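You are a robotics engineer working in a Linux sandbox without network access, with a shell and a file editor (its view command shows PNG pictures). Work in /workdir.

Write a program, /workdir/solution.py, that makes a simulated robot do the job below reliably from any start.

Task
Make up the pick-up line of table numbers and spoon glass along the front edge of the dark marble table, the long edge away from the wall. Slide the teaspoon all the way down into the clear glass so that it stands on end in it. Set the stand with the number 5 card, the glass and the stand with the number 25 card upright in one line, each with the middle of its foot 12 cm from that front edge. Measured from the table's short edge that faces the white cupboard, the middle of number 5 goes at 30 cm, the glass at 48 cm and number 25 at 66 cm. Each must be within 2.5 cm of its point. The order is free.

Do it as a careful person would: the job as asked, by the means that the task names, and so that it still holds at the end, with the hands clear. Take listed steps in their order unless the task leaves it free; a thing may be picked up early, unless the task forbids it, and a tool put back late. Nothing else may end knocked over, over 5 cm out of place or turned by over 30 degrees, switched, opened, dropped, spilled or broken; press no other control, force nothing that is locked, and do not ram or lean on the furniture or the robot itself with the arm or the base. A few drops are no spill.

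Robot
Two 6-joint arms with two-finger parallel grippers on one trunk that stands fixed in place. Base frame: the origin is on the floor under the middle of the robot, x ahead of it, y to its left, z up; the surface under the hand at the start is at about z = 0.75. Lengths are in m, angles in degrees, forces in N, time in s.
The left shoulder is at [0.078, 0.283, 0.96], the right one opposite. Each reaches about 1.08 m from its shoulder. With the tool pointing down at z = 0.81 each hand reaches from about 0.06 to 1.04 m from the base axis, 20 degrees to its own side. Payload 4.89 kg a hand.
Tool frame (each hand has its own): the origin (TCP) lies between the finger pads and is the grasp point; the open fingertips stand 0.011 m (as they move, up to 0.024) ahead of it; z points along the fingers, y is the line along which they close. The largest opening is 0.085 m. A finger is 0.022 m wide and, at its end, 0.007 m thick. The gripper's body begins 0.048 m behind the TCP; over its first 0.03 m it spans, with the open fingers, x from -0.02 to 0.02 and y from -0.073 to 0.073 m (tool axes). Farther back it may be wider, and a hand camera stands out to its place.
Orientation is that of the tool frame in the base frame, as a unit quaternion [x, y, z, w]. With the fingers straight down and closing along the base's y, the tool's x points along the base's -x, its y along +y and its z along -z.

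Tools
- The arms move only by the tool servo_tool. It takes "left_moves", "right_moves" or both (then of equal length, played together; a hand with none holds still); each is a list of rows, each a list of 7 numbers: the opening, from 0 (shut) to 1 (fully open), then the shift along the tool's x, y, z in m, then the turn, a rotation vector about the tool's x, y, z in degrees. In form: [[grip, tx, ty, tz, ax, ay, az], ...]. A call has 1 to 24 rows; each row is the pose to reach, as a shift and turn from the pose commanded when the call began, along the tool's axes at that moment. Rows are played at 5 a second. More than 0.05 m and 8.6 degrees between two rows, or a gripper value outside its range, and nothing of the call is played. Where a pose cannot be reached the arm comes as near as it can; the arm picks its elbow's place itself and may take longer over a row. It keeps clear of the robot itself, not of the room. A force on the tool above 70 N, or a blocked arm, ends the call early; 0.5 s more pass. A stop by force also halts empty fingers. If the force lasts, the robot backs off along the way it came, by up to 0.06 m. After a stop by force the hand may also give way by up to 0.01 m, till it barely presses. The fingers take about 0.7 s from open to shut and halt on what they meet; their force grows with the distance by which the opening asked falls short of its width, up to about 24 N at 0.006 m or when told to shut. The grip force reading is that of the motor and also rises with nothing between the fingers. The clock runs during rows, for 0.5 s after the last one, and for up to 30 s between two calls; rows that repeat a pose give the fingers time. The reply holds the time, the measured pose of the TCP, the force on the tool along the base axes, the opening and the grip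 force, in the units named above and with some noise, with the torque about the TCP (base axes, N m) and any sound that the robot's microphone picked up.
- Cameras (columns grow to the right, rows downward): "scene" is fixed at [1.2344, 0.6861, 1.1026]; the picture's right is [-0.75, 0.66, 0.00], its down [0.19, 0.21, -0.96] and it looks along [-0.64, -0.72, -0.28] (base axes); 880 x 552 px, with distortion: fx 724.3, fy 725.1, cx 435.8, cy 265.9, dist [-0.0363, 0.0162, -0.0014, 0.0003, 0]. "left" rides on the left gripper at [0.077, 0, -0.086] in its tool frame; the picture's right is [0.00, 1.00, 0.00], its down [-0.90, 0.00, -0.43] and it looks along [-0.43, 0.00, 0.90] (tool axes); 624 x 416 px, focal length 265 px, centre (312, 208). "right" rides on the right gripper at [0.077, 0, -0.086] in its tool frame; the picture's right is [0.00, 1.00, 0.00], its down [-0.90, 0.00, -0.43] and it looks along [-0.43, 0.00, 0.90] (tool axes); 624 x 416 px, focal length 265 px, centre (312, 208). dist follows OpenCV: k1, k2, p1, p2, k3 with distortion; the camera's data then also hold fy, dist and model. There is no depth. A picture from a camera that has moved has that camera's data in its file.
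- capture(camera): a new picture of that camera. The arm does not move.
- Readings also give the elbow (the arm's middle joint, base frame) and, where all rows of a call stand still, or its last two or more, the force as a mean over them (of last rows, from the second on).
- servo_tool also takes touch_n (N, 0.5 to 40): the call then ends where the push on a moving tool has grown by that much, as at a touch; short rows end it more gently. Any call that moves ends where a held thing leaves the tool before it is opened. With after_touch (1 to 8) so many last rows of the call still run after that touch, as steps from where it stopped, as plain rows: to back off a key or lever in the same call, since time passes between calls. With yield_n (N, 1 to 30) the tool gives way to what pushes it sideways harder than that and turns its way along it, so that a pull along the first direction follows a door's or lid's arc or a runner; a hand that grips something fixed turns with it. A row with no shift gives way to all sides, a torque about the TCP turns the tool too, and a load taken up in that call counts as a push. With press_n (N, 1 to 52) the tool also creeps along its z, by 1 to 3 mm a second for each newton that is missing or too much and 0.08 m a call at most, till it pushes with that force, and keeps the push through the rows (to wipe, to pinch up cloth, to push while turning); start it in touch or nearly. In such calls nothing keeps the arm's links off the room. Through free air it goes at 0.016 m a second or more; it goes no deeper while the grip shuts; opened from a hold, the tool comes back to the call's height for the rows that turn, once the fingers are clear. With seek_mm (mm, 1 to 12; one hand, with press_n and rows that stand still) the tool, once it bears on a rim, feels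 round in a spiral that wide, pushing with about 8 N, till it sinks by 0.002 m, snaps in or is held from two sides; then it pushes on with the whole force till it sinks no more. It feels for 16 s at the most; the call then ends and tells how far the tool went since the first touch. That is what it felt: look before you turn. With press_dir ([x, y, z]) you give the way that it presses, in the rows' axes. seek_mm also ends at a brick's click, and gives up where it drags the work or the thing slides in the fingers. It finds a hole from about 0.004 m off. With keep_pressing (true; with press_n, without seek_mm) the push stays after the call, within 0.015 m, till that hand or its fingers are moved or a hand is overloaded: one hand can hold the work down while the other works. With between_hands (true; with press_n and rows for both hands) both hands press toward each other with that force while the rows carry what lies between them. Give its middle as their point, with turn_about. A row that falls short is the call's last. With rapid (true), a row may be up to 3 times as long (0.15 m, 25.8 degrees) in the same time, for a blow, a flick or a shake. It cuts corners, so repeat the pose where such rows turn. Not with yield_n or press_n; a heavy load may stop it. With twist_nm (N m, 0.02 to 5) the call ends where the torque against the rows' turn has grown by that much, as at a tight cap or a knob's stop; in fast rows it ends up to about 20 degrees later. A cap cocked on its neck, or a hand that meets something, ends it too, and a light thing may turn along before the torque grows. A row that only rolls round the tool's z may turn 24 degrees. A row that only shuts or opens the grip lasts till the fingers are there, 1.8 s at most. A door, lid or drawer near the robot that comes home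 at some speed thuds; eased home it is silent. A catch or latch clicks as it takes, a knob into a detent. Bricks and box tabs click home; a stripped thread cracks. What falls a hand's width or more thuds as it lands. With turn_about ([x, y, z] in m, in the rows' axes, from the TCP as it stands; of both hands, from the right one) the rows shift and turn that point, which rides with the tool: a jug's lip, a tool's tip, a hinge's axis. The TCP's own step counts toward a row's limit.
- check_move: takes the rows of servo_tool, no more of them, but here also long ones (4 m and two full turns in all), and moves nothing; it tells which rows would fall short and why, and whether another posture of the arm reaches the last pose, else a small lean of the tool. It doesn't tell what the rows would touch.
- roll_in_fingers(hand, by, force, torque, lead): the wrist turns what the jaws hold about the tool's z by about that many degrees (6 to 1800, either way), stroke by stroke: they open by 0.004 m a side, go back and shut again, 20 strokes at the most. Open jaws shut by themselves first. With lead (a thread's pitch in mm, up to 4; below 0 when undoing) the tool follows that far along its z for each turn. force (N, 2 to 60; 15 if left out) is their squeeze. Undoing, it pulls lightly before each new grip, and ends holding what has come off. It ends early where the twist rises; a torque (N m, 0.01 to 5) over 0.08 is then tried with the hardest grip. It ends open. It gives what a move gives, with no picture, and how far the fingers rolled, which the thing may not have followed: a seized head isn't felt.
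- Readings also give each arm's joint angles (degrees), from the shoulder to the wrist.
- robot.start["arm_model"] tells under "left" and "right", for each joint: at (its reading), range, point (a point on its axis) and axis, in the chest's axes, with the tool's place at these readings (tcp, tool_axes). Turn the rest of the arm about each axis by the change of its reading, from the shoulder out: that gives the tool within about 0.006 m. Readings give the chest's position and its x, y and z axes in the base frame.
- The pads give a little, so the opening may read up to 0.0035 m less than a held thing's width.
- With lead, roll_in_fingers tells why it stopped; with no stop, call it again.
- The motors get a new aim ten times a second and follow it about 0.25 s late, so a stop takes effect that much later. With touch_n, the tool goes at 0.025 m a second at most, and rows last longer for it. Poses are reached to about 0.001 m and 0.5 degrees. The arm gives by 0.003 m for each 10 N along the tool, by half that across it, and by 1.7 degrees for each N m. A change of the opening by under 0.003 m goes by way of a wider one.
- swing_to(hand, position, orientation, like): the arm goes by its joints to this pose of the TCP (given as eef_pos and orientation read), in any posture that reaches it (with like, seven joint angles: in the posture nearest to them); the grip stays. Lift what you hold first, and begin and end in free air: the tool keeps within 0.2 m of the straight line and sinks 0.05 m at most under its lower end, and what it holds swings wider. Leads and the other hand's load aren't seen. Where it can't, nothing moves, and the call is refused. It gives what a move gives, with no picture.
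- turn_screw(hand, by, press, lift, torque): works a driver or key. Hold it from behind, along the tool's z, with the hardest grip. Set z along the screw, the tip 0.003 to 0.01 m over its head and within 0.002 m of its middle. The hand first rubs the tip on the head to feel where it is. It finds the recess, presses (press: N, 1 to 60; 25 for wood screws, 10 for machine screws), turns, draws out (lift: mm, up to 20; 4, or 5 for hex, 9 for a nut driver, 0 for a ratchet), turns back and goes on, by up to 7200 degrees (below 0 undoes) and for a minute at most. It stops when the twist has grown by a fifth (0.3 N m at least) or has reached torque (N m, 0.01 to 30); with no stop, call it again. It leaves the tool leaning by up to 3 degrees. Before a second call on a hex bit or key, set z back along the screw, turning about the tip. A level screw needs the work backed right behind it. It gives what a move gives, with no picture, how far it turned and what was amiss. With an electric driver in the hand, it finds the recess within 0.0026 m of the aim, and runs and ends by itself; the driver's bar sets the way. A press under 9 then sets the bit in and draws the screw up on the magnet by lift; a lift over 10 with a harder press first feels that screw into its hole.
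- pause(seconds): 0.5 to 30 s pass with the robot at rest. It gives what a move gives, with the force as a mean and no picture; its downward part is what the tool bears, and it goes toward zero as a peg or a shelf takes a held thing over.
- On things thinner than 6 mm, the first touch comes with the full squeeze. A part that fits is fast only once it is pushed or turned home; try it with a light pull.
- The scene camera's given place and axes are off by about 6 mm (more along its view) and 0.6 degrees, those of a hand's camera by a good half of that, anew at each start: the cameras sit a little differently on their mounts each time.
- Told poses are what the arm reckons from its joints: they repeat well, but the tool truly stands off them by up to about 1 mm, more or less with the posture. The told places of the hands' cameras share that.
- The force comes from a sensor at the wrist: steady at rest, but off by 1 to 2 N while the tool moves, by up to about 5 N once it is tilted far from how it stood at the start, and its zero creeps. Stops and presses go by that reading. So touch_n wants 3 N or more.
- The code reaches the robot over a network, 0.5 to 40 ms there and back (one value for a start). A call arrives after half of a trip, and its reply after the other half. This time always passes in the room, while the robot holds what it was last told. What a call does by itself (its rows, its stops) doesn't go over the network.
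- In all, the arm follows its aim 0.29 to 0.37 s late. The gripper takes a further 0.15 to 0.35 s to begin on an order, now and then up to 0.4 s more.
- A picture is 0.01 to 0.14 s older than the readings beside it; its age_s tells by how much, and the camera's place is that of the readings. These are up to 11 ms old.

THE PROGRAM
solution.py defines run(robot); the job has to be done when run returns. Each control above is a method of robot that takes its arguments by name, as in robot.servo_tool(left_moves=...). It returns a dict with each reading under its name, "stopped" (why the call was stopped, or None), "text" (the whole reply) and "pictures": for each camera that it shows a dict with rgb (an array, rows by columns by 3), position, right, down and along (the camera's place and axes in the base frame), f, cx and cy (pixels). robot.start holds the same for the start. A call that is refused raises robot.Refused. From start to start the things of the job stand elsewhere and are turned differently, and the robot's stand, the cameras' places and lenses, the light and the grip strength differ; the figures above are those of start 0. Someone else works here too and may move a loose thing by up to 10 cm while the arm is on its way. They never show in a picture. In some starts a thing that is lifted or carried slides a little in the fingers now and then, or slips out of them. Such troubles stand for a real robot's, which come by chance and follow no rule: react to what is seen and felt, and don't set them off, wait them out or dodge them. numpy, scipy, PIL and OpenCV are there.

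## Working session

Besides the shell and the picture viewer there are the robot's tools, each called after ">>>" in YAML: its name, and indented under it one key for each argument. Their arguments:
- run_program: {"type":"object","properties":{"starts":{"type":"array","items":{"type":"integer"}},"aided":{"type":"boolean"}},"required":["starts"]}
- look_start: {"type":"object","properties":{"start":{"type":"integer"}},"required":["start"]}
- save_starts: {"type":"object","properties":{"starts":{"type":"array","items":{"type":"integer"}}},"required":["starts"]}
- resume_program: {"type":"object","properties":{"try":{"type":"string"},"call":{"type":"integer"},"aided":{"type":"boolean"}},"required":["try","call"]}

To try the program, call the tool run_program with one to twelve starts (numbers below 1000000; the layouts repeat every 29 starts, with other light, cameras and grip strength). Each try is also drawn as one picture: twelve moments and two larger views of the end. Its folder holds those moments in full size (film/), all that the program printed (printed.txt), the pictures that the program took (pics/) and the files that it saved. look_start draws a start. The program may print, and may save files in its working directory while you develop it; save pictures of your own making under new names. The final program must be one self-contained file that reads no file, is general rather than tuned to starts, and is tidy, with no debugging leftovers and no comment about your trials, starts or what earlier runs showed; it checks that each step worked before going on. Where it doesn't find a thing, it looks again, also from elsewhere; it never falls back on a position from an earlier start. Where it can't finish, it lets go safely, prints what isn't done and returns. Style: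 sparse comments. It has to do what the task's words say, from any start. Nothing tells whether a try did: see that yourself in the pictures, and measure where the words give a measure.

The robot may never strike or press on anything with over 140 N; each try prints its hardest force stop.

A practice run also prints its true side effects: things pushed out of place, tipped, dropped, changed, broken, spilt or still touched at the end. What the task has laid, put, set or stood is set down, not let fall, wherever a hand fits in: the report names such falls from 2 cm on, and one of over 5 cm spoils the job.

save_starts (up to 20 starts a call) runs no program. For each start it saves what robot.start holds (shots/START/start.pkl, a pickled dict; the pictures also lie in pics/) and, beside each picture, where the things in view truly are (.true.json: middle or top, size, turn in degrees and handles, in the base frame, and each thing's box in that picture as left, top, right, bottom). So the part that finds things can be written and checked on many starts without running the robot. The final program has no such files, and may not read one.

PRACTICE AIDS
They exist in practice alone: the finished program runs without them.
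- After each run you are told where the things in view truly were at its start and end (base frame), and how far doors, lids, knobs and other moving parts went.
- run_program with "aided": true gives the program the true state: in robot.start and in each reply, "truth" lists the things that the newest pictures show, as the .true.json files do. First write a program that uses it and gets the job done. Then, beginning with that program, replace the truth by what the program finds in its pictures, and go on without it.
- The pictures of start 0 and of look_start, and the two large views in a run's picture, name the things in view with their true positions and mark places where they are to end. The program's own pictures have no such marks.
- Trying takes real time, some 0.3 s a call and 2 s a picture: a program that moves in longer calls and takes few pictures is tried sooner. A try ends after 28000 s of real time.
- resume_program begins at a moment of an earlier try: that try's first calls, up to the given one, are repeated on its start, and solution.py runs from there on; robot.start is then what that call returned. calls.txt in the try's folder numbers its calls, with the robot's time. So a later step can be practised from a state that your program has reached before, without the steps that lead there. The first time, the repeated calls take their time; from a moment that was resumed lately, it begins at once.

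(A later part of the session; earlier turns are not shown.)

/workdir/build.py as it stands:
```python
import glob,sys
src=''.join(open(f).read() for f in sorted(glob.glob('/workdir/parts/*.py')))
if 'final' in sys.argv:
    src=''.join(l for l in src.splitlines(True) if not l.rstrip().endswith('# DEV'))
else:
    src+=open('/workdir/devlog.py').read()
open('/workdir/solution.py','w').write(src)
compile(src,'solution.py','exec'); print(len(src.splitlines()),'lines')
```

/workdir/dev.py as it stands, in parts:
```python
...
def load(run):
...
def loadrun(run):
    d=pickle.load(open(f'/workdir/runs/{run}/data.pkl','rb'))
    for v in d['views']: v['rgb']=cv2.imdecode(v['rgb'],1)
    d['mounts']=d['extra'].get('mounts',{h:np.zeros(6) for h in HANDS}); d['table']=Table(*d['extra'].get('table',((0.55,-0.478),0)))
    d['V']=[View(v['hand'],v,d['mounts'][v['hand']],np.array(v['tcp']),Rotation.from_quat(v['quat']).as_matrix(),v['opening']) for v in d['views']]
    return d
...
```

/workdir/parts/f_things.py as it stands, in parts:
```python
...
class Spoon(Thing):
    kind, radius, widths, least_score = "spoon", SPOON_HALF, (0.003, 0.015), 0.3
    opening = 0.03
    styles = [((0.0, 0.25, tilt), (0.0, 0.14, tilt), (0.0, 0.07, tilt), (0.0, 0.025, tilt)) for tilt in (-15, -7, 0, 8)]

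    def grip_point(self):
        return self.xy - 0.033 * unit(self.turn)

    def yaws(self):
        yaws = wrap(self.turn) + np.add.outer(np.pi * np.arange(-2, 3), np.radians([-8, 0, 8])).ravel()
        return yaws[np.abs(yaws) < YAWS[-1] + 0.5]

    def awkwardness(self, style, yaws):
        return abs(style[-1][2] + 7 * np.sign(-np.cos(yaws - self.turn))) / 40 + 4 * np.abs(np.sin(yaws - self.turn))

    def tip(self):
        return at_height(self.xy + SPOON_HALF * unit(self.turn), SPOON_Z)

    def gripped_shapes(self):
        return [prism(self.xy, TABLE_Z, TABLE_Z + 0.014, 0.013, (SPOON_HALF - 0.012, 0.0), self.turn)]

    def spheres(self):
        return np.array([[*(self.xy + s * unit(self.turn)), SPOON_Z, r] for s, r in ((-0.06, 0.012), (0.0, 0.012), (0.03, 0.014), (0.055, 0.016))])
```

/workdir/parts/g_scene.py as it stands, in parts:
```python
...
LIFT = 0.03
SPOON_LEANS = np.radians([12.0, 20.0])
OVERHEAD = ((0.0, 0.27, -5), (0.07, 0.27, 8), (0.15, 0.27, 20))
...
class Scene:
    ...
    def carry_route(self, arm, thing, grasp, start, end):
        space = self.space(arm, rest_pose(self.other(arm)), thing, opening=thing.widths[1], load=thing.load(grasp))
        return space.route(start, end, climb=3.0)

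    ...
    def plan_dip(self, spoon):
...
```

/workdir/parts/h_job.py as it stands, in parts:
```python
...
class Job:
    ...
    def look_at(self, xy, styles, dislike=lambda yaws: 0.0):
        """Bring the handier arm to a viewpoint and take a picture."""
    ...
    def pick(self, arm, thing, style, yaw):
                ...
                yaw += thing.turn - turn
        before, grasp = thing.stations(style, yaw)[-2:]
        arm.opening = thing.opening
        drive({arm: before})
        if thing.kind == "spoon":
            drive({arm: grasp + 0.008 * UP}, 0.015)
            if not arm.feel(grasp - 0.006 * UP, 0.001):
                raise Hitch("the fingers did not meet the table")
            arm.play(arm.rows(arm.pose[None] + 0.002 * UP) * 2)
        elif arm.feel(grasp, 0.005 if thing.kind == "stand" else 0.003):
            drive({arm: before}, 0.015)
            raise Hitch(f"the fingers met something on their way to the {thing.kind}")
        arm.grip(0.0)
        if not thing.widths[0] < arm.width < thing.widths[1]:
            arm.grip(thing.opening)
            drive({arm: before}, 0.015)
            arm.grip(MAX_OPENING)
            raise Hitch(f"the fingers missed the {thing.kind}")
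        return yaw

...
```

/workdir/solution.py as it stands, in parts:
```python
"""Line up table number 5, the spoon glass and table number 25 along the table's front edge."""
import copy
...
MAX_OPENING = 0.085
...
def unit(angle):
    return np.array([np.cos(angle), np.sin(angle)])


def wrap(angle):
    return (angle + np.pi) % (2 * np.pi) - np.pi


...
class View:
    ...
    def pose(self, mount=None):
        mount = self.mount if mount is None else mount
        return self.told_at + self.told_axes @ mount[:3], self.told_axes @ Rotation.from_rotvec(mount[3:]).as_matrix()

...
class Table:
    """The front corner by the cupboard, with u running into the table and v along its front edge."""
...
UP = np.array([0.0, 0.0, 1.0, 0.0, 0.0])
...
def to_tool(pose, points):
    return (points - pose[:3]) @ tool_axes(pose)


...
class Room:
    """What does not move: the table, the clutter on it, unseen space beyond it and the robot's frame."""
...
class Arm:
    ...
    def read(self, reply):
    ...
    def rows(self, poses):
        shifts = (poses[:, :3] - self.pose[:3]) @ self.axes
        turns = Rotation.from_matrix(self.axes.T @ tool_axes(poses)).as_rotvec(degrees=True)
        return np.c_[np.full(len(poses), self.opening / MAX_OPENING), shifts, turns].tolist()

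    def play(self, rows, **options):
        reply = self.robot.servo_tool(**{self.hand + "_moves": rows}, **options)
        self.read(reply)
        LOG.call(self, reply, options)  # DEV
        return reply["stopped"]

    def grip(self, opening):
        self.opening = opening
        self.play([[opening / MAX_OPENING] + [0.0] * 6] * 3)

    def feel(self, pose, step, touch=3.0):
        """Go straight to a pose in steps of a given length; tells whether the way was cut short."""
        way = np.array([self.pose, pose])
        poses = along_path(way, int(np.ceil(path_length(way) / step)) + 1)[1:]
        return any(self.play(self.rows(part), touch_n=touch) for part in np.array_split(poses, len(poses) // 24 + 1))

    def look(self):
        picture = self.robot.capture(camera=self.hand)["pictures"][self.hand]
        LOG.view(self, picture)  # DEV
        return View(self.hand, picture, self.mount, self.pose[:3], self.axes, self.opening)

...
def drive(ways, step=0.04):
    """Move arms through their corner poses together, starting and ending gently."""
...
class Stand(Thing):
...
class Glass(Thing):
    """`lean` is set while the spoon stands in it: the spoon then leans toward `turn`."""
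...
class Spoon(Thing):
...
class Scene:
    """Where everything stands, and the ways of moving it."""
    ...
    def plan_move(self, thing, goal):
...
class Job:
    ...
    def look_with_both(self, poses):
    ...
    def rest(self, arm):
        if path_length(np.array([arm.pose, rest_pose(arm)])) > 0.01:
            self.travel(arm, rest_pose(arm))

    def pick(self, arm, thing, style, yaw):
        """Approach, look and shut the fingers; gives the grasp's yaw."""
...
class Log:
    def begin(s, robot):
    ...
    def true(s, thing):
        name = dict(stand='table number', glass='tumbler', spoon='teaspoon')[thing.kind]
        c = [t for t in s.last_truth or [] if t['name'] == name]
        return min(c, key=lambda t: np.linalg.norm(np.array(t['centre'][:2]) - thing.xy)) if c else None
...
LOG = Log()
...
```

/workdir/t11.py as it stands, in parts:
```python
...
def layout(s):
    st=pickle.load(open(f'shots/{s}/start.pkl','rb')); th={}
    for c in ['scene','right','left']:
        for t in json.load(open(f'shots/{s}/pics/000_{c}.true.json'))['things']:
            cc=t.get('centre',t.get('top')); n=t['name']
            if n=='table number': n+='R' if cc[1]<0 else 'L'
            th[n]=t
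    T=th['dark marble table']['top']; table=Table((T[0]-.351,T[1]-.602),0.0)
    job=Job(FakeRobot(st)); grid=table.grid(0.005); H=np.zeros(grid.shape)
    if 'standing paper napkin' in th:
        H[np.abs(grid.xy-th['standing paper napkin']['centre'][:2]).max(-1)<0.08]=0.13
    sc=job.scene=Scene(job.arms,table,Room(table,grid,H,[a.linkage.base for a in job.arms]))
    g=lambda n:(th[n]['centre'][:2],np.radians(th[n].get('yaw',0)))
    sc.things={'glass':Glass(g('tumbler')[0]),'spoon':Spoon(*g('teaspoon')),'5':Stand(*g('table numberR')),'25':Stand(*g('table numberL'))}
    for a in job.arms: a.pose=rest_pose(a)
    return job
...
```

```bash
cd /workdir; tail -n 20 runs/008_*/res.txt
```

```text
==> runs/008_start1/res.txt <==
D touch 0.7743 0.7743 at 0.7749 Fz 1.7 g 6 | lift w8.2 [22  1 18] tl 0 | tilt w8.2 [22  0 17] tl 78 | shake w8.2 [22  0 18] tl 78 | OK
B touch 0.7754 0.7755 at 0.7762 Fz 0.2 g 8 | lift w8.6 [30  1 23] tl 0 | tilt w8.6 [31  0 22] tl 78 | shake w8.6 [31  0 22] tl 78 | OK
C touch 0.7743 0.7743 at 0.7750 Fz 2.1 g 44 | lift w8.2 [22  1 18] tl 1 | tilt w8.2 [23  0 18] tl 78 | shake w8.2 [23  0 17] tl 78 | OK
F touch 0.7750 0.7750 at 0.7757 Fz 0.1 g 43 | lift w6.6 [ 6  1 20] tl 5 | tilt w6.6 [ 6  0 19] tl 78 | shake w6.6 [ 7  0 19] tl 78 | OK
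A touch 0.7755 0.7755 at 0.7766 Fz 0.0 g 44 | lift w8.6 [31  0 24] tl 3 | tilt w8.6 [32  0 23] tl 78 | shake w8.6 [32  0 22] tl 78 | OK
D touch 0.7744 0.7744 at 0.7751 Fz 0.1 g 34 | lift w8.2 [22  0 18] tl 5 | tilt w8.2 [22  0 17] tl 78 | shake w8.2 [22  0 17] tl 78 | OK

==> runs/008_start14/res.txt <==
D touch 0.7732 0.7732 at 0.7739 Fz 0.2 g 16 | lift w8.0 [22  0 16] tl 1 | tilt w8.0 [22  0 17] tl 78 | DROP f its aim
B touch 0.7745 0.7745 at 0.7757 Fz 0.0 g 5 | DROP : stopped in row 6 (left hand): the held
C touch 0.7752 0.7753 at 0.7776 Fz 4.8 g 21 | lift w6.1 [-63  25   1] tl 79 | tilt w6.1 [-62  25   1] tl 114 | shake w5.6 [-63  24   1] tl 113 | OK
F touch 0.7740 0.7740 at 0.7749 Fz 0.8 g 21 | lift w6.7 [ 7  0 19] tl 13 | tilt w6.7 [ 6  0 19] tl 79 | shake w6.7 [ 6  1 18] tl 79 | OK
A touch 0.7828 0.7828 at 0.7832 Fz 0.8 g 18 | lift w0.0 [26  1 59] tl 13 | tilt w0.0 [154  -9  19] tl 13 | shake w0.0 [153  -8  20] tl 13 | OK
D touch 0.7731 0.7731 at 0.7739 Fz 0.6 g 17 | lift w8.0 [21  0 16] tl 13 | tilt w8.0 [21  0 17] tl 79 | shake w8.0 [22  0 17] tl 79 | OK

==> runs/008_start2/res.txt <==
D touch 0.7737 0.7737 at 0.7745 Fz 2.8 g 7 | lift w8.0 [22 -1 17] tl 1 | tilt w8.0 [23  0 18] tl 78 | shake w8.0 [22  0 18] tl 78 | OK
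B touch 0.7748 0.7748 at 0.7759 Fz 0.3 g 6 | lift w8.3 [30  0 30] tl 11 | tilt w8.3 [30  0 31] tl 89 | shake w8.3 [30  0 31] tl 89 | OK
C touch 0.7736 0.7736 at 0.7744 Fz 2.0 g 43 | lift w7.7 [21  0 17] tl 3 | tilt w0.0 [120  26 127] tl 17 | DROP : stopped in row 2 (left hand): the held
DROP : stopped in row 16 (left hand): the for
A touch 0.7796 0.7796 at 0.7809 Fz -0.5 g 33 | lift w0.0 [25  1 57] tl 13 | tilt w0.0 [149 -16  23] tl 5 | shake w0.0 [151 -17  22] tl 5 | OK
D touch 0.7737 0.7737 at 0.7745 Fz 0.8 g 5 | lift w8.0 [22  0 17] tl 5 | tilt w8.0 [22  0 19] tl 82 | shake w8.0 [25  0 19] tl 84 | OK

==> runs/008_start23/res.txt <==
D touch 0.7735 0.7735 at 0.7742 Fz -0.1 g 24 | lift w8.2 [22 -1 17] tl 1 | tilt w8.2 [22  0 17] tl 78 | shake w8.2 [22  0 16] tl 78 | OK
B touch 0.7748 0.7749 at 0.7756 Fz 0.3 g 23 | lift w8.6 [30  0 23] tl 2 | tilt w8.6 [30  0 22] tl 78 | shake w8.6 [30  0 23] tl 78 | OK
C touch 0.7733 0.7733 at 0.7741 Fz 2.4 g 33 | lift w8.2 [22  0 17] tl 3 | tilt w9.0 [21  0 56] tl 131 | shake w9.0 [21  0 56] tl 131 | DROP : stopped in row 18 (left hand): the hel
F touch 0.7742 0.7742 at 0.7749 Fz 0.4 g 32 | lift w6.6 [ 5  1 17] tl 176 | tilt w6.6 [ 5  0 18] tl 99 | shake w6.2 [ 2  0 18] tl 99 | OK
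A touch 0.7748 0.7748 at 0.7756 Fz 0.5 g 32 | lift w8.6 [31  0 21] tl 176 | tilt w8.6 [31  0 22] tl 99 | DROP : stopped in row 12 (left hand): the hel
D touch 0.7734 0.7734 at 0.7742 Fz 0.4 g 26 | lift w7.4 [22  0 17] tl 177 | tilt w7.4 [22  0 16] tl 99 | shake w7.4 [19  0 16] tl 99 | OK
```

```bash
cd /workdir; cat > exp2.py <<'E'


def truth_job(robot):
    LOG.begin(robot)
    job = Job(robot)
    drive({arm: np.r_[arm.pose[:2], 1.1, arm.pose[3:]] for arm in job.arms})
    job.look_with_both([np.array([0.62, y, 1.12, 0.0, np.radians(5)]) for y in (-0.2, 0.3)])
    th = {n: v[-1] for n, v in LOG.truth.items()}
    T = th['dark marble table']['top']; table = Table((T[0] - .351, T[1] - .602), 0.0)
    grid = table.grid(0.005); H = np.zeros(grid.shape)
    H[np.abs(grid.xy - th['standing paper napkin']['centre'][:2]).max(-1) < 0.07] = 0.13
    sc = job.scene = Scene(job.arms, table, Room(table, grid, H, [a.linkage.base for a in job.arms]))
    g = lambda t: (t['centre'][:2], np.radians(t['yaw']))
    st = sorted(LOG.truth['table number'], key=lambda t: t['centre'][1])
    sc.things = {'glass': Glass(th['tumbler']['centre'][:2]), 'spoon': Spoon(*g(th['teaspoon'])), '5': Stand(*g(st[0])), '25': Stand(*g(st[-1]))}
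    def locate(thing, views):
        t = LOG.true(thing)
        if t is None: return None
        off = np.linalg.norm(thing.xy - t['centre'][:2]); thing.xy = np.array(t['centre'][:2])
        if thing.kind != 'glass': thing.turn += wrap(np.radians(t['yaw']) - thing.turn)
        return off
    job.locate = locate
    return job


def run(robot):
    job = truth_job(robot); sc = job.scene
    out = open('res.txt', 'w')
    try:
        for name in ('glass', '5', 'glass', '5'):
            thing = sc.things[name]
            try:
                _, arm, style, yaw, end = sc.plan_move(thing, thing.xy)
                job.pick(arm, thing, style, yaw)
            except Hitch as h:
                print(name, h, file=out); continue
            g = arm.pose
            def report():
                arm.look(); t = LOG.true(thing)
                print('w%.1f' % (arm.width * 1e3), t and (np.round(1e3 * (np.array(t['centre']) - arm.pose[:3])).astype(int).tolist(), t['yaw'], t.get('tilt')), end=' | ', file=out)
            print(name, end=' ', file=out); report()
            try:
                drive({arm: g + 0.03 * UP}, 0.012); report()
                for k in range(5):
                    drive({arm: [g + [-0.03, 0, 0.06, 0, 0], g + [0, 0, 0.12, 0, 0], g + 0.03 * UP]}, 0.015); report()
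            except Hitch as h:
                print('DROP', h, end=' ', file=out)
            if arm.width > 0.001: arm.feel(g - 0.005 * UP, 0.002)
            arm.grip(MAX_OPENING); report(); print(file=out); out.flush()
            drive({arm: arm.pose + (0.08 * UP if name == 'glass' else np.r_[-0.085 * unit(arm.pose[3]), 0, 0, 0])}, 0.015)
            arm.look(); job.locate(thing, None)
            if LOG.true(thing).get('tilt', 0) > 20: break
            job.rest(arm)
    finally:
        LOG.end()
E
python build.py; cat exp2.py >> solution.py
```

```text
1338 lines
```

>>> run_program:
  starts: [23,2,14]
  aided: true

```text
start 23: the program ran to its end; ended at 163 s after 92 calls; force stops 0; side effects: none; picture: runs/009_start23/film.png
truly, at the start (base frame, m): teaspoon middle [0.636, 0.269, 0.757], turned -155.0 degrees; glass top [0.895, 0.268, 0.762], turned -58.0 degrees; tumbler middle [0.895, 0.268, 0.796], turned -58.0 degrees; dark marble table top [0.901, 0.124, 0.75], turned -90.0 degrees; table number middle [0.618, 0.507, 0.855], turned -59.0 degrees; table number middle [0.783, -0.315, 0.855], turned 106.0 degrees
truly, at the end (base frame, m): teaspoon middle [0.636, 0.269, 0.757], turned -155.0 degrees; glass top [0.914, 0.353, 0.762], turned -57.0 degrees; tumbler middle [0.914, 0.353, 0.796], turned -57.0 degrees; dark marble table top [0.901, 0.124, 0.75], turned -90.0 degrees; table number middle [0.618, 0.507, 0.855], turned -59.0 degrees; table number middle [0.795, -0.299, 0.855], turned 114.0 degrees

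start 2: the program crashed; ended at 3 s after 4 calls; force stops 0; side effects: none; picture: runs/009_start2/film.png
truly, at the start (base frame, m): teaspoon middle [0.658, 0.345, 0.757], turned -116.0 degrees; glass top [0.75, 0.06, 0.762], turned -35.0 degrees; tumbler middle [0.75, 0.06, 0.796], turned -35.0 degrees; dark marble table top [0.951, 0.124, 0.75], turned -90.0 degrees; table number middle [0.773, 0.437, 0.855], turned 25.0 degrees; table number middle [0.701, -0.28, 0.855], turned -71.0 degrees
truly, at the end (base frame, m): teaspoon middle [0.658, 0.345, 0.757], turned -116.0 degrees; glass top [0.75, 0.06, 0.762], turned -35.0 degrees; tumbler middle [0.75, 0.06, 0.796], turned -35.0 degrees; dark marble table top [0.951, 0.124, 0.75], turned -90.0 degrees; table number middle [0.773, 0.437, 0.855], turned 25.0 degrees; table number middle [0.701, -0.28, 0.855], turned -71.0 degrees
Traceback (most recent call last):
  File "solution.py", line 1365, in run
    job = truth_job(robot); sc = job.scene
  File "solution.py", line 1349, in truth_job
    H[np.abs(grid.xy - th['standing paper napkin']['centre'][:2]).max(-1) < 0.07] = 0.13
                       ~~^^^^^^^^^^^^^^^^^^^^^^^^^
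KeyError: 'standing paper napkin'

start 14: the program ran to its end; ended at 165 s after 94 calls; force stops 0; side effects: none; picture: runs/009_start14/film.png
truly, at the start (base frame, m): teaspoon middle [0.692, 0.077, 0.757], turned -119.0 degrees; glass top [0.931, 0.259, 0.762], turned 163.0 degrees; tumbler middle [0.931, 0.259, 0.796], turned 163.0 degrees; dark marble table top [0.951, 0.074, 0.75], turned -90.0 degrees; table number middle [0.746, 0.52, 0.855], turned -55.0 degrees; table number middle [0.748, -0.309, 0.855], turned -98.0 degrees; standing paper napkin middle [0.999, -0.14, 0.84], its own corners [[0.998, -0.108, 0.79], [1.003, -0.172, 0.79], [1.005, -0.182, 0.888], [0.992, -0.099, 0.888]], 8% lying open; full napkin box middle [1.0, -0.14, 0.785], turned -82.0 degrees; full napkin box base middle [1.0, -0.14, 0.757], turned -82.0 degrees
truly, at the end (base frame, m): teaspoon middle [0.692, 0.077, 0.757], turned -119.0 degrees; glass top [0.908, 0.324, 0.762], turned 163.0 degrees; tumbler middle [0.908, 0.324, 0.796], turned 163.0 degrees; dark marble table top [0.951, 0.074, 0.75], turned -90.0 degrees; table number middle [0.746, 0.52, 0.855], turned -55.0 degrees; table number middle [0.748, -0.308, 0.855], turned -102.0 degrees
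```

```bash
cd /workdir; tail -n 20 runs/009_*/res.txt
```

```text
==> runs/009_start14/res.txt <==
glass w79.2 ([0, 0, -28], 163.0, 0) | w79.2 ([0, 0, -28], 163.0, 0) | w79.2 ([1, -1, -28], 163.0, 0) | w79.2 ([0, 0, -27], 163.0, 0) | w79.2 ([1, 0, -28], 163.0, 0) | w79.2 ([0, 0, -27], 163.0, 0) | w79.2 ([0, 0, -27], 163.0, 0) | w85.1 ([1, -1, -28], 163.0, 0) | 
5 w3.5 ([4, 0, 41], -98.0, 0) | w3.5 ([4, 0, 41], -98.0, 0) | w3.5 ([3, 0, 41], -98.0, 0) | w3.5 ([4, -1, 41], -98.0, 0) | w3.5 ([4, 0, 41], -98.0, 0) | w3.5 ([4, 0, 41], -99.0, 0) | w3.5 ([4, 0, 41], -99.0, 0) | w84.8 ([3, 0, 41], -99.0, 0) | 
glass the glass is not where it was
5 w3.5 ([4, 0, 41], -99.0, 0) | w3.5 ([5, 0, 41], -99.0, 0) | w3.5 ([4, -1, 41], -99.0, 0) | w3.5 ([4, 1, 41], -100.0, 0) | w3.5 ([4, 0, 41], -101.0, 0) | w3.5 ([4, 1, 41], -101.0, 0) | w3.5 ([5, 0, 41], -101.0, 0) | w85.1 ([5, 0, 40], -102.0, 0) | 

==> runs/009_start23/res.txt <==
glass the glass is not where it was
5 w3.5 ([4, 1, 41], 106.0, 0) | w3.5 ([3, 1, 41], 106.0, 0) | w3.5 ([3, 1, 41], 107.0, 0) | w3.5 ([4, 1, 41], 109.0, 0) | w3.5 ([4, 1, 41], 110.0, 0) | w3.5 ([4, 0, 41], 110.0, 0) | w3.5 ([4, 1, 41], 110.0, 0) | w85.0 ([4, 1, 41], 110.0, 0) | 
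glass w78.8 ([-1, 0, -27], -57.0, 0) | w78.8 ([-1, 0, -28], -57.0, 0) | w78.4 ([-1, 0, -28], -57.0, 0) | w78.4 ([0, 0, -28], -57.0, 0) | w78.4 ([-1, 0, -28], -57.0, 0) | w78.4 ([0, 0, -27], -57.0, 0) | w78.4 ([-1, -1, -27], -57.0, 0) | w85.0 ([0, 0, -28], -57.0, 0) | 
5 w3.5 ([3, 1, 41], 110.0, 0) | w3.5 ([3, 2, 41], 110.0, 0) | w3.5 ([3, 2, 41], 110.0, 0) | w3.5 ([3, 2, 41], 110.0, 0) | w3.5 ([-1, 0, 39], 110.0, 1) | w3.5 ([-2, -1, 38], 115.0, 2) | DROP the move was stopped: stopped in row 9 (right hand): the held thing left the tool; the commanded pose is now the measured one w85.0 ([26, 17, -58], 114.0, 0) | 
```

```bash
cd /workdir; cat > tr.py <<'E'
from dev import *
d=loadrun(sys.argv[1]); name=sys.argv[2]
last=None
for i,v in enumerate(d['views']):
    c=[t for t in v['truth'] or [] if t['name']==name]
    if c:
        t=min(c,key=lambda t:np.linalg.norm(np.array(t['centre'])-v['tcp']))
        if t['centre']!=last or len(sys.argv)>3: print(i,v['hand'],np.round(v['tcp'],3).tolist(),t['centre'],t['yaw'],t.get('tilt'))
        last=t['centre']
E
python tr.py 009_start23 tumbler | head -4; python tr.py 009_start14 tumbler x| tail -n +9 | head -24; grep -v '^ view' runs/009_start23/log.txt | tail -12 | cut -c1-200
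```

```text
0 right [0.62, -0.2, 1.12] [0.895, 0.268, 0.796] -58.0 0
3 left [0.895, 0.268, 0.9] [0.914, 0.353, 0.796] -57.0 0
19 left [0.914, 0.353, 0.823] [0.913, 0.353, 0.796] -57.0 0
20 left [0.914, 0.353, 0.853] [0.913, 0.353, 0.825] -57.0 0
8 left [0.931, 0.259, 0.854] [0.931, 0.259, 0.827] 163.0 0
9 left [0.931, 0.259, 0.854] [0.932, 0.259, 0.826] 163.0 0
10 left [0.931, 0.259, 0.853] [0.931, 0.259, 0.826] 163.0 0
11 left [0.931, 0.26, 0.854] [0.931, 0.26, 0.827] 163.0 0
12 left [0.931, 0.26, 0.824] [0.932, 0.259, 0.796] 163.0 0
13 left [0.931, 0.26, 0.904] [0.932, 0.259, 0.796] 163.0 0
14 right [0.608, -0.308, 1.0] [0.932, 0.259, 0.796] 163.0 0
15 right [0.618, -0.31, 0.901] [0.932, 0.259, 0.796] 163.0 0
16 right [0.662, -0.309, 0.813] [0.932, 0.259, 0.796] 163.0 0
17 right [0.744, -0.309, 0.814] [0.932, 0.259, 0.796] 163.0 0
18 right [0.744, -0.309, 0.844] [0.932, 0.259, 0.796] 163.0 0
19 right [0.744, -0.309, 0.844] [0.932, 0.259, 0.796] 163.0 0
20 right [0.745, -0.31, 0.844] [0.932, 0.259, 0.796] 163.0 0
21 right [0.743, -0.31, 0.844] [0.932, 0.259, 0.796] 163.0 0
22 right [0.744, -0.309, 0.844] [0.932, 0.259, 0.796] 163.0 0
23 right [0.744, -0.309, 0.844] [0.932, 0.259, 0.796] 163.0 0
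24 right [0.744, -0.309, 0.814] [0.932, 0.259, 0.796] 163.0 0
25 right [0.658, -0.309, 0.814] [0.932, 0.259, 0.796] 163.0 0
26 left [0.931, 0.259, 0.999] [0.932, 0.259, 0.796] 163.0 0
27 left [0.933, 0.259, 0.9] [0.914, 0.309, 0.796] 162.0 0
28 right [0.607, -0.309, 1.0] [0.908, 0.324, 0.796] 163.0 0
29 right [0.618, -0.309, 0.9] [0.908, 0.324, 0.796] 163.0 0
30 right [0.661, -0.31, 0.814] [0.908, 0.324, 0.796] 163.0 0
31 right [0.743, -0.308, 0.814] [0.908, 0.324, 0.796] 163.0 0
  t130.7 r 0.7796 -0.3160 0.8137 y19.9 t55.0 w0.0850 g0.0 F[0.2, -2.8, 0.2] M[0.25, 0.15, 0.37] {'touch_n': 3.0}  
  t133.4 r 0.7799 -0.3164 0.8136 y19.8 t55.0 w0.0035 g28.5 F[0.6, -2.8, 0.3] M[0.26, 0.17, 0.37]   
  t135.3 r 0.7794 -0.3167 0.8440 y19.9 t55.0 w0.0035 g28.7 F[0.0, -2.8, -1.3] M[0.29, 0.08, 0.37]   
  t139.4 r 0.7801 -0.3168 0.8438 y19.8 t55.4 w0.0035 g28.6 F[0.4, -2.8, 0.0] M[0.23, 0.27, 0.41]   
  t143.5 r 0.7796 -0.3168 0.8435 y19.9 t54.9 w0.0035 g28.3 F[0.1, -2.5, -0.3] M[0.21, 0.21, 0.36]   
  t147.7 r 0.7798 -0.3159 0.8431 y19.4 t54.8 w0.0035 g28.2 F[1.1, -2.7, -0.3] M[0.25, 0.3, 0.41]   
  t151.8 r 0.7805 -0.3162 0.8442 y19.9 t54.9 w0.0035 g28.2 F[0.1, -2.3, -0.6] M[0.2, 0.17, 0.34]   
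  t154.1 r 0.7696 -0.3172 0.9127 y20.0 t54.9 w0.0000 g26.6 F[0.9, -2.4, 0.7] M[0.21, 0.25, 0.36]  stopped in row 9 (right hand): the held thing left the tool; the commanded pose is now the measured on
stopped in row 9 (right hand): the held thing left the tool; the commanded pose is now the measured one
  t156.4 r 0.7695 -0.3164 0.9129 y19.9 t55.0 w0.0850 g0.0 F[0.5, -2.7, 0.8] M[0.23, 0.23, 0.39]   
  t158.9 r 0.6898 -0.3454 0.9132 y19.8 t55.0 w0.0850 g0.1 F[0.4, -1.9, 0.5] M[0.17, 0.2, 0.32]   
  t162.7 r 0.4797 -0.5401 1.1312 y0.0 t0.2 w0.0850 g0.1 F[-0.1, 0.3, -0.6] M[-0.03, -0.02, 0.0]   
```

```bash
cd /workdir; sed -n 2,6p runs/007_start1/log.txt | cut -c1-420; grep -B1 -A2 'touch_n' runs/008_start14/log.txt | sed -n '21,24p' | cut -c1-200;  grep -B1 -A2 'touch_n' runs/008_start2/log.txt | sed -n '16,19p' | cut -c1-200; grep -h 'sound\|thud' runs/00[6-9]*/log.txt | head -3; python - <<'E'
import pickle
d=pickle.load(open('runs/009_start23/data.pkl','rb')); print(d['start'].keys()); print(d['start']['text'][:200])
E
```

```text
  t7.4 l 0.6274 0.2621 0.7833 y49.9 t-7.2 w0.0296 g0.1 F[-0.1, -0.1, 0.0] M[0.02, -0.01, 0.01]   
  t10.0 l 0.6273 0.2620 0.7755 y49.9 t-7.2 w0.0296 g0.0 F[0.0, 0.2, 0.6] M[-0.02, 0.01, 0.02] {'touch_n': 3.0} stopped in row 11 (left hand): the force on the tool changed by as much as was asked; the commanded pose now lies on the row's line, as far along as the tool got |row 11 (left hand): the force on the tool changed by as much as was asked; the commanded pose now lies on the row's line, as far along as the tool
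  t11.1 l 0.6267 0.2629 0.7779 y49.7 t-6.7 w0.0296 g0.0 F[0.0, 0.0, -0.4] M[-0.01, 0.02, 0.01]   
  t12.5 l 0.6267 0.2625 0.7808 y49.8 t-6.8 w0.0000 g35.5 F[0.4, 0.2, 1.1] M[0.01, 0.11, 0.01]  stopped in row 2 (left hand): the held thing left the tool; the commanded pose is now the measured one |0, 0.0, 0.0], [0.0, 1.0, 0.0], [0.0, 0.0, 1.0]]
stopped in row 2 (left hand): the held thing left the tool; the commanded pose is now the measured one
  t126.0 l 0.8328 0.2852 0.7832 y51.2 t-7.1 w0.0301 g0.0 F[-0.8, -0.2, 1.5] M[0.05, -0.06, -0.03]   
  t127.1 l 0.8331 0.2852 0.7828 y51.2 t-7.1 w0.0301 g0.0 F[-0.1, -0.2, 1.0] M[0.06, -0.03, -0.01] {'touch_n': 3.0} stopped in row 3 (left hand): the force on the tool changed by as much as was asked; 
  t128.3 l 0.8331 0.2852 0.7828 y51.2 t-7.1 w0.0301 g0.2 F[-0.4, -0.4, 0.3] M[0.06, -0.08, -0.01]   
  t129.3 l 0.8331 0.2849 0.7832 y51.2 t-7.0 w0.0301 g0.1 F[-1.0, -1.3, 1.1] M[0.22, -0.12, -0.01]   
  t118.4 l 0.7456 0.4723 0.7826 y69.9 t-7.3 w0.0301 g0.0 F[-0.5, -0.6, -0.4] M[0.08, -0.06, 0.0]   
  t120.2 l 0.7462 0.4724 0.7796 y69.9 t-7.3 w0.0301 g0.1 F[-1.1, -0.5, 0.0] M[0.06, -0.09, 0.01] {'touch_n': 3.0} stopped in row 6 (left hand): the force on the tool changed by as much as was asked; t
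  t121.5 l 0.7462 0.4723 0.7796 y69.9 t-7.3 w0.0301 g0.0 F[-0.7, -0.2, -0.6] M[0.03, -0.07, 0.01]   
  t122.5 l 0.7460 0.4720 0.7808 y69.9 t-7.3 w0.0301 g0.1 F[-0.6, 0.1, -0.4] M[-0.02, -0.07, 0.0]   
heard: thud
dict_keys(['stopped', 'text', 'clock', 'left_eef_pos', 'left_orientation', 'left_ft_force', 'left_moment', 'left_opening', 'left_grasp_force', 'left_joint angles', 'left_elbow', 'right_eef_pos', 'right_orientation', 'right_ft_force', 'right_moment', 'right_opening', 'right_grasp_force', 'right_joint angles', 'right_elbow', 'chest position', 'chest axes', 'truth', 'arm_model'])
clock: 0.0
left_eef_pos: [0.5889, 0.3186, 1.0139]
left_orientation: [0.0, 1.0, -0.001, 0.0]
left_ft_force: [0.0, 0.0, 0.0]
left_moment: [0.0, 0.0, 0.0]
left_opening: 0.085
left_grasp_force: 0.0
left_j
```

```bash
cd /workdir; python - <<'E'
p='parts/f_things.py'; s=open(p).read()
s=s.replace("    opening = 0.03\n","    opening = 0.024\n").replace("self.xy - 0.033 * unit","self.xy - 0.028 * unit").replace("for tilt in (-15, -7, 0, 8)]","for tilt in (-12, -4, 4)]").replace("style[-1][2] + 7 * np.sign(-np.cos(yaws - self.turn))) / 40","style[-1][2] - 4 * np.sign(np.cos(yaws - self.turn))) / 16")
open(p,'w').write(s)
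p='parts/g_scene.py'; s=open(p).read()
s=s.replace("np.radians([12.0, 20.0])","np.radians([18.0, 24.0])")
open(p,'w').write(s)
p='parts/h_job.py'; s=open(p).read()
s=s.replace("            arm.play(arm.rows(arm.pose[None] + 0.002 * UP) * 2)\n","")
s=s.replace("        arm.grip(0.0)\n","        arm.grip(ASK[0])\n")
open(p,'w').write(s)
s=open('exp2.py').read()
s=s[:s.index('def run')].replace("    H[np.abs(","    if 'standing paper napkin' in th: H[np.abs(")
open('exp_common.py','w').write(s)
E
cat > exp3.py <<'E'
ASK = [0.0]

def run(robot):
    job = truth_job(robot); sc = job.scene
    out = open('res.txt', 'w')
    thing = sc.things['spoon']
    try:
        for k in range(9):
            ASK[0] = (0.0, 0.0045)[k % 2]
            plan = sc.plan_dip(thing)
            if plan is None: print('noplan', file=out); break
            _, arm, style, yaw, end = plan
            try:
                job.pick(arm, thing, style, yaw)
            except Hitch as h:
                print(h, file=out); continue
            g = arm.pose
            def report():
                arm.look(); t = LOG.true(thing)
                print('w%.1f' % (arm.width * 1e3), t and (np.round(1e3 * to_tool(arm.pose, np.array(t['centre']))).astype(int).tolist(), t.get('tilt')), end=' | ', file=out)
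            print('FM'[k % 2], 't', style[-1][2], 'Fz', arm.force[2], 'g', arm.squeeze, end=' ', file=out)
            route = sc.carry_route(arm, thing, g, g + LIFT * UP, end)[0]
            try:
                drive({arm: g + 0.03 * UP}, 0.012); report()
                drive({arm: route[1:]}, 0.025); report()
                drive({arm: route[::-1][1:]}, 0.025); report()
                drive({arm: g + 0.002 * UP}, 0.012)
                print('OK', file=out)
                arm.grip(thing.opening)
                drive({arm: g + 0.1 * UP})
            except Hitch as h:
                print('DROP', str(h)[20:60], file=out)
            out.flush()
            arm.grip(MAX_OPENING)
            job.rest(arm); job.look_at(thing.xy, OVERHEAD); job.locate(thing, None)
    except Hitch as h:
        print('END', h, file=out)
    finally:
        LOG.end()
E
python build.py; cat exp_common.py exp3.py >> solution.py
```

```text
1337 lines
```

>>> run_program:
  starts: [1,2,14,19,21,9]
  aided: true

```text
start 1: the program ran to its end; ended at 324 s after 175 calls; force stops 0; side effects: none; picture: runs/010_start1/film.png
truly, at the start (base frame, m): teaspoon middle [0.606, 0.237, 0.757], turned -130.0 degrees; glass top [0.855, 0.226, 0.762], turned 170.0 degrees; tumbler middle [0.855, 0.226, 0.796], turned 170.0 degrees; dark marble table top [0.901, 0.124, 0.75], turned -90.0 degrees; table number middle [0.756, 0.454, 0.855], turned 173.0 degrees; table number middle [0.778, -0.249, 0.855], turned 20.0 degrees
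truly, at the end (base frame, m): teaspoon middle [0.622, 0.142, 0.757], turned -143.0 degrees; glass top [0.855, 0.226, 0.762], turned 170.0 degrees; tumbler middle [0.855, 0.226, 0.796], turned 170.0 degrees; dark marble table top [0.901, 0.124, 0.75], turned -90.0 degrees; table number middle [0.756, 0.454, 0.855], turned 173.0 degrees; table number middle [0.778, -0.249, 0.855], turned 20.0 degrees; standing paper napkin middle [0.949, -0.09, 0.84], its own corners [[0.948, -0.058, 0.79], [0.953, -0.122, 0.79], [0.955, -0.132, 0.888], [0.942, -0.049, 0.888]], 8% lying open

start 2: the program ran to its end; ended at 180 s after 98 calls; force stops 0; side effects: none; picture: runs/010_start2/film.png
truly, at the start (base frame, m): teaspoon middle [0.658, 0.345, 0.757], turned -116.0 degrees; glass top [0.75, 0.06, 0.762], turned -35.0 degrees; tumbler middle [0.75, 0.06, 0.796], turned -35.0 degrees; dark marble table top [0.951, 0.124, 0.75], turned -90.0 degrees; table number middle [0.773, 0.437, 0.855], turned 25.0 degrees; table number middle [0.701, -0.28, 0.855], turned -71.0 degrees
truly, at the end (base frame, m): teaspoon middle [0.745, 0.048, 0.817], turned 84.0 degrees; glass top [0.75, 0.06, 0.762], turned -35.0 degrees; tumbler middle [0.75, 0.06, 0.796], turned -35.0 degrees; dark marble table top [0.951, 0.124, 0.75], turned -90.0 degrees; table number middle [0.773, 0.437, 0.855], turned 25.0 degrees; table number middle [0.701, -0.28, 0.855], turned -71.0 degrees

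start 14: the program ran to its end; ended at 422 s after 225 calls; force stops 0; side effects: none; picture: runs/010_start14/film.png
truly, at the start (base frame, m): teaspoon middle [0.692, 0.077, 0.757], turned -119.0 degrees; glass top [0.931, 0.259, 0.762], turned 163.0 degrees; tumbler middle [0.931, 0.259, 0.796], turned 163.0 degrees; dark marble table top [0.951, 0.074, 0.75], turned -90.0 degrees; table number middle [0.746, 0.52, 0.855], turned -55.0 degrees; table number middle [0.748, -0.309, 0.855], turned -98.0 degrees; standing paper napkin middle [0.999, -0.14, 0.84], its own corners [[0.998, -0.108, 0.79], [1.003, -0.172, 0.79], [1.005, -0.182, 0.888], [0.992, -0.099, 0.888]], 8% lying open; full napkin box middle [1.0, -0.14, 0.785], turned -82.0 degrees; full napkin box base middle [1.0, -0.14, 0.757], turned -82.0 degrees
truly, at the end (base frame, m): teaspoon middle [0.694, 0.077, 0.757], turned -121.0 degrees; glass top [0.931, 0.259, 0.762], turned 163.0 degrees; tumbler middle [0.931, 0.259, 0.796], turned 163.0 degrees; dark marble table top [0.951, 0.074, 0.75], turned -90.0 degrees; table number middle [0.746, 0.52, 0.855], turned -55.0 degrees; table number middle [0.748, -0.309, 0.855], turned -98.0 degrees; standing paper napkin middle [0.999, -0.14, 0.84], its own corners [[0.998, -0.108, 0.79], [1.003, -0.172, 0.79], [1.005, -0.182, 0.888], [0.992, -0.099, 0.888]], 8% lying open; full napkin box middle [1.0, -0.14, 0.785], turned -82.0 degrees

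start 19: the program ran to its end; ended at 432 s after 207 calls; force stops 0; side effects: none; picture: runs/010_start19/film.png
truly, at the start (base frame, m): teaspoon middle [0.669, 0.216, 0.757], turned -27.0 degrees; glass top [0.676, 0.025, 0.762], turned 173.0 degrees; tumbler middle [0.676, 0.025, 0.796], turned 173.0 degrees; dark marble table top [0.901, 0.074, 0.75], turned -90.0 degrees; table number middle [0.717, 0.374, 0.855], turned 81.0 degrees; table number middle [0.617, -0.3, 0.855], turned -96.0 degrees
truly, at the end (base frame, m): teaspoon middle [0.713, 0.185, 0.757], turned -29.0 degrees; glass top [0.676, 0.025, 0.762], turned 173.0 degrees; tumbler middle [0.676, 0.025, 0.796], turned 173.0 degrees; dark marble table top [0.901, 0.074, 0.75], turned -90.0 degrees; table number middle [0.717, 0.374, 0.855], turned 81.0 degrees; table number middle [0.617, -0.3, 0.855], turned -96.0 degrees; standing paper napkin middle [0.949, -0.14, 0.84], its own corners [[0.948, -0.108, 0.79], [0.953, -0.172, 0.79], [0.955, -0.182, 0.888], [0.942, -0.099, 0.888]], 8% lying open

start 21: the program ran to its end; ended at 379 s after 206 calls; force stops 0; side effects: none; picture: runs/010_start21/film.png
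truly, at the start (base frame, m): teaspoon middle [0.627, 0.16, 0.757], turned -151.0 degrees; glass top [0.797, -0.128, 0.762], turned 108.0 degrees; tumbler middle [0.797, -0.128, 0.796], turned 108.0 degrees; dark marble table top [0.901, 0.124, 0.75], turned -90.0 degrees; table number middle [0.693, 0.312, 0.855], turned 37.0 degrees; table number middle [0.665, -0.336, 0.855], turned -152.0 degrees
truly, at the end (base frame, m): teaspoon middle [0.785, 0.043, 0.757], turned -161.0 degrees; glass top [0.797, -0.128, 0.762], turned 108.0 degrees; tumbler middle [0.797, -0.128, 0.796], turned 108.0 degrees; dark marble table top [0.901, 0.124, 0.75], turned -90.0 degrees; table number middle [0.693, 0.312, 0.855], turned 37.0 degrees; table number middle [0.665, -0.336, 0.855], turned -152.0 degrees; standing paper napkin middle [0.949, -0.09, 0.84], its own corners [[0.948, -0.058, 0.79], [0.953, -0.122, 0.79], [0.955, -0.132, 0.888], [0.942, -0.049, 0.888]], 8% lying open; full napkin box middle [0.95, -0.09, 0.785], turned -82.0 degrees; boxed napkin stack middle [0.95, -0.09, 0.772]; full napkin box base middle [0.95, -0.09, 0.757], turned -82.0 degrees

start 9: the program ran to its end; ended at 314 s after 168 calls; force stops 0; side effects: none; picture: runs/010_start9/film.png
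truly, at the start (base frame, m): teaspoon middle [0.849, 0.168, 0.757], turned -158.0 degrees; glass top [0.732, 0.058, 0.762], turned 166.0 degrees; tumbler middle [0.732, 0.058, 0.796], turned 166.0 degrees; dark marble table top [0.851, 0.124, 0.75], turned -90.0 degrees; table number middle [0.623, 0.453, 0.855], turned 180.0 degrees; table number middle [0.651, -0.277, 0.855], turned 17.0 degrees; standing paper napkin middle [0.899, -0.09, 0.84], its own corners [[0.898, -0.058, 0.79], [0.903, -0.122, 0.79], [0.905, -0.132, 0.888], [0.892, -0.049, 0.888]], 8% lying open
truly, at the end (base frame, m): teaspoon middle [0.844, 0.242, 0.757], turned -144.0 degrees; glass top [0.732, 0.058, 0.762], turned 166.0 degrees; tumbler middle [0.732, 0.058, 0.796], turned 166.0 degrees; dark marble table top [0.851, 0.124, 0.75], turned -90.0 degrees; table number middle [0.623, 0.453, 0.855], turned 180.0 degrees; table number middle [0.651, -0.277, 0.855], turned 17.0 degrees; napkin box middle [1.036, 0.457, 0.78], turned -95.0 degrees; standing paper napkin middle [0.899, -0.09, 0.84], its own corners [[0.898, -0.058, 0.79], [0.903, -0.122, 0.79], [0.905, -0.132, 0.888], [0.892, -0.049, 0.888]], 8% lying open; full napkin box middle [0.9, -0.09, 0.785], turned -82.0 degrees; boxed napkin stack middle [0.9, -0.09, 0.772]; full napkin box base middle [0.9, -0.09, 0.757], turned -82.0 degrees
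```

```bash
cd /workdir; tail -n 20 runs/010_*/res.txt
```

```text
==> runs/010_start1/res.txt <==
F t -4 Fz 0.9 g 43.9 w8.2 ([27, 1, 21], 0) | w8.2 ([27, 0, 20], 72) | w8.2 ([27, 1, 20], 0) | OK
M t -4 Fz 0.0 g 34.4 w8.2 ([27, 0, 20], 3) | w8.2 ([28, 0, 20], 72) | w8.2 ([27, 0, 20], 3) | OK
the spoon is not where it was
the spoon is not where it was
F t -4 Fz 1.1 g 43.7 w8.2 ([27, 0, 20], 13) | w8.2 ([27, 1, 20], 73) | w8.2 ([27, 0, 20], 13) | OK
M t -4 Fz 0.6 g 14.0 w8.2 ([26, 1, 20], 13) | w8.2 ([27, 0, 20], 73) | w8.2 ([26, 1, 20], 13) | OK
F t -4 Fz 1.1 g 44.0 w8.2 ([26, 1, 20], 13) | w8.2 ([27, 1, 19], 74) | w8.2 ([27, 1, 20], 13) | OK
M t -4 Fz 0.1 g 33.5 w8.2 ([27, 1, 20], 13) | w8.2 ([27, 1, 20], 73) | w8.2 ([26, 1, 20], 13) | OK
F t -4 Fz 1.2 g 44.2 w8.2 ([27, 0, 20], 13) | w8.2 ([27, 1, 20], 74) | w8.2 ([27, 1, 20], 13) | OK

==> runs/010_start14/res.txt <==
F t -4 Fz 0.8 g 21.7 w8.0 ([26, 0, 20], 2) | w8.0 ([26, 0, 20], 72) | w8.0 ([27, -1, 20], 2) | OK
M t -4 Fz 3.1 g 16.8 w8.3 ([27, 0, 19], 2) | w8.3 ([27, 0, 20], 72) | w8.3 ([28, 0, 20], 2) | OK
F t -4 Fz 1.2 g 21.9 w8.0 ([26, 0, 19], 0) | w8.0 ([25, 0, 19], 72) | w8.0 ([26, 0, 20], 0) | OK
M t -4 Fz 0.6 g 8.1 w8.0 ([27, 0, 19], 2) | w8.0 ([26, -1, 20], 72) | w8.0 ([27, 0, 20], 2) | OK
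F t -4 Fz 0.9 g 21.9 w8.0 ([26, 0, 19], 2) | w8.0 ([26, 0, 19], 71) | w8.0 ([27, 1, 20], 2) | OK
M t -4 Fz 1.4 g 8.3 w8.0 ([27, 0, 20], 5) | w8.0 ([26, -1, 19], 72) | w8.0 ([27, -1, 20], 5) | OK
F t -4 Fz 2.5 g 22.1 w8.0 ([27, 0, 20], 1) | w8.0 ([26, 0, 19], 72) | w8.0 ([27, 0, 20], 1) | OK
M t -4 Fz 1.9 g 7.6 w8.0 ([27, 0, 19], 0) | w8.0 ([26, 0, 20], 73) | w8.0 ([26, 0, 20], 1) | OK
F t -4 Fz 2.1 g 22.0 w8.0 ([27, 0, 19], 0) | w8.0 ([26, 0, 19], 72) | w8.0 ([26, 0, 19], 0) | OK

==> runs/010_start19/res.txt <==
the fingers missed the spoon
the spoon is not where it was
F t -12 Fz 1.6 g 37.6 w8.1 ([23, -1, 24], 3) | w8.1 ([23, 0, 25], 72) | w8.1 ([24, -1, 24], 4) | OK
M t -12 Fz 1.1 g 12.3 w8.1 ([23, 0, 24], 0) | w8.1 ([23, 0, 26], 72) | w8.1 ([24, -1, 24], 1) | OK
F t -12 Fz 1.0 g 37.8 w8.1 ([24, 0, 24], 3) | w8.1 ([23, 0, 25], 73) | w8.1 ([23, -1, 24], 3) | OK
M t -12 Fz 0.5 g 31.7 w8.1 ([23, -1, 24], 3) | w8.1 ([23, 0, 25], 72) | w8.1 ([24, 0, 24], 3) | OK
F t -12 Fz 0.5 g 37.6 w8.1 ([24, 0, 25], 0) | w8.1 ([24, 0, 25], 72) | w8.1 ([24, 0, 24], 0) | OK
M t -12 Fz 0.4 g 31.4 w8.1 ([23, 0, 25], 2) | w8.1 ([24, 0, 25], 72) | w8.1 ([24, 0, 24], 2) | OK
F t -12 Fz 1.5 g 38.0 w8.1 ([24, 0, 24], 2) | w8.1 ([24, 0, 25], 72) | w8.1 ([23, 0, 24], 2) | OK

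==> runs/010_start2/res.txt <==
F t -4 Fz 0.7 g 42.7 w8.0 ([27, 0, 20], 0) | w8.0 ([27, 0, 20], 72) | w8.0 ([28, 0, 20], 0) | OK
M t -4 Fz 1.3 g 15.4 w8.0 ([27, 0, 20], 0) | w8.0 ([27, 0, 20], 72) | w8.0 ([27, 0, 25], 9) | OK
F t -4 Fz 1.0 g 41.3 w6.1 ([-12, 0, 17], 6) | w6.1 ([-12, 0, 17], 72) | w6.1 ([-12, 0, 17], 5) | OK
M t 4 Fz 0.4 g 33.8 w8.3 ([30, 1, 16], 1) | DROP : stopped in row 15 (left hand): the hel
noplan

==> runs/010_start21/res.txt <==
F t -4 Fz 1.2 g 20.5 w8.1 ([27, 1, 19], 1) | w8.1 ([26, -1, 21], 75) | w8.1 ([27, 0, 21], 5) | OK
M t -4 Fz -0.1 g 16.2 w8.1 ([26, 0, 21], 3) | w8.1 ([27, 0, 24], 79) | w8.1 ([26, 0, 23], 8) | OK
F t -4 Fz 1.2 g 20.6 w8.1 ([27, 0, 20], 1) | w8.1 ([27, 1, 20], 72) | w8.1 ([26, 0, 20], 1) | OK
M t -4 Fz 0.5 g 7.6 w8.1 ([26, 1, 20], 1) | DROP : stopped in row 15 (left hand): the hel
F t -4 Fz 0.7 g 20.9 w8.1 ([26, 0, 20], 2) | w8.1 ([27, 1, 20], 72) | w8.1 ([27, 0, 20], 2) | OK
M t -4 Fz 0.5 g 15.9 DROP : stopped in row 6 (left hand): the held
F t -4 Fz 1.0 g 20.4 w8.1 ([26, 0, 20], 4) | w8.1 ([27, 1, 20], 72) | w8.1 ([26, 0, 20], 4) | OK
M t -4 Fz -0.1 g 15.9 w8.1 ([26, 0, 20], 2) | w8.1 ([26, 0, 20], 72) | w8.1 ([26, 0, 22], 4) | OK
F t -4 Fz 0.8 g 20.6 w8.1 ([26, 0, 20], 1) | w8.1 ([27, 0, 22], 75) | w8.1 ([27, 0, 21], 4) | OK

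==> runs/010_start9/res.txt <==
F t -4 Fz 1.2 g 30.7 w8.0 ([27, 0, 20], 0) | DROP : stopped in row 8 (left hand): the held
M t -4 Fz 1.2 g 7.9 w8.0 ([27, 0, 19], 17) | w8.0 ([27, 0, 20], 74) | w8.0 ([26, 0, 19], 17) | OK
F t -4 Fz 0.7 g 30.3 w8.0 ([26, -1, 19], 18) | w8.0 ([26, -1, 19], 74) | w8.0 ([26, -1, 20], 21) | OK
M t -4 Fz 1.1 g 9.0 w8.0 ([26, -1, 19], 18) | w8.0 ([27, 0, 19], 74) | w8.0 ([27, -1, 19], 19) | OK
F t -4 Fz 0.9 g 30.7 w8.0 ([26, 0, 20], 10) | w8.0 ([27, 1, 19], 74) | w8.0 ([27, 1, 20], 13) | OK
the spoon is not where it was
the spoon is not where it was
M t -4 Fz 0.5 g 23.3 w8.0 ([26, 0, 20], 1) | w8.0 ([26, 0, 22], 76) | w8.0 ([26, -1, 22], 5) | OK
F t -4 Fz 1.4 g 30.6 w8.0 ([27, 0, 20], 2) | w8.0 ([27, 0, 21], 75) | w8.0 ([27, 0, 21], 4) | OK
```

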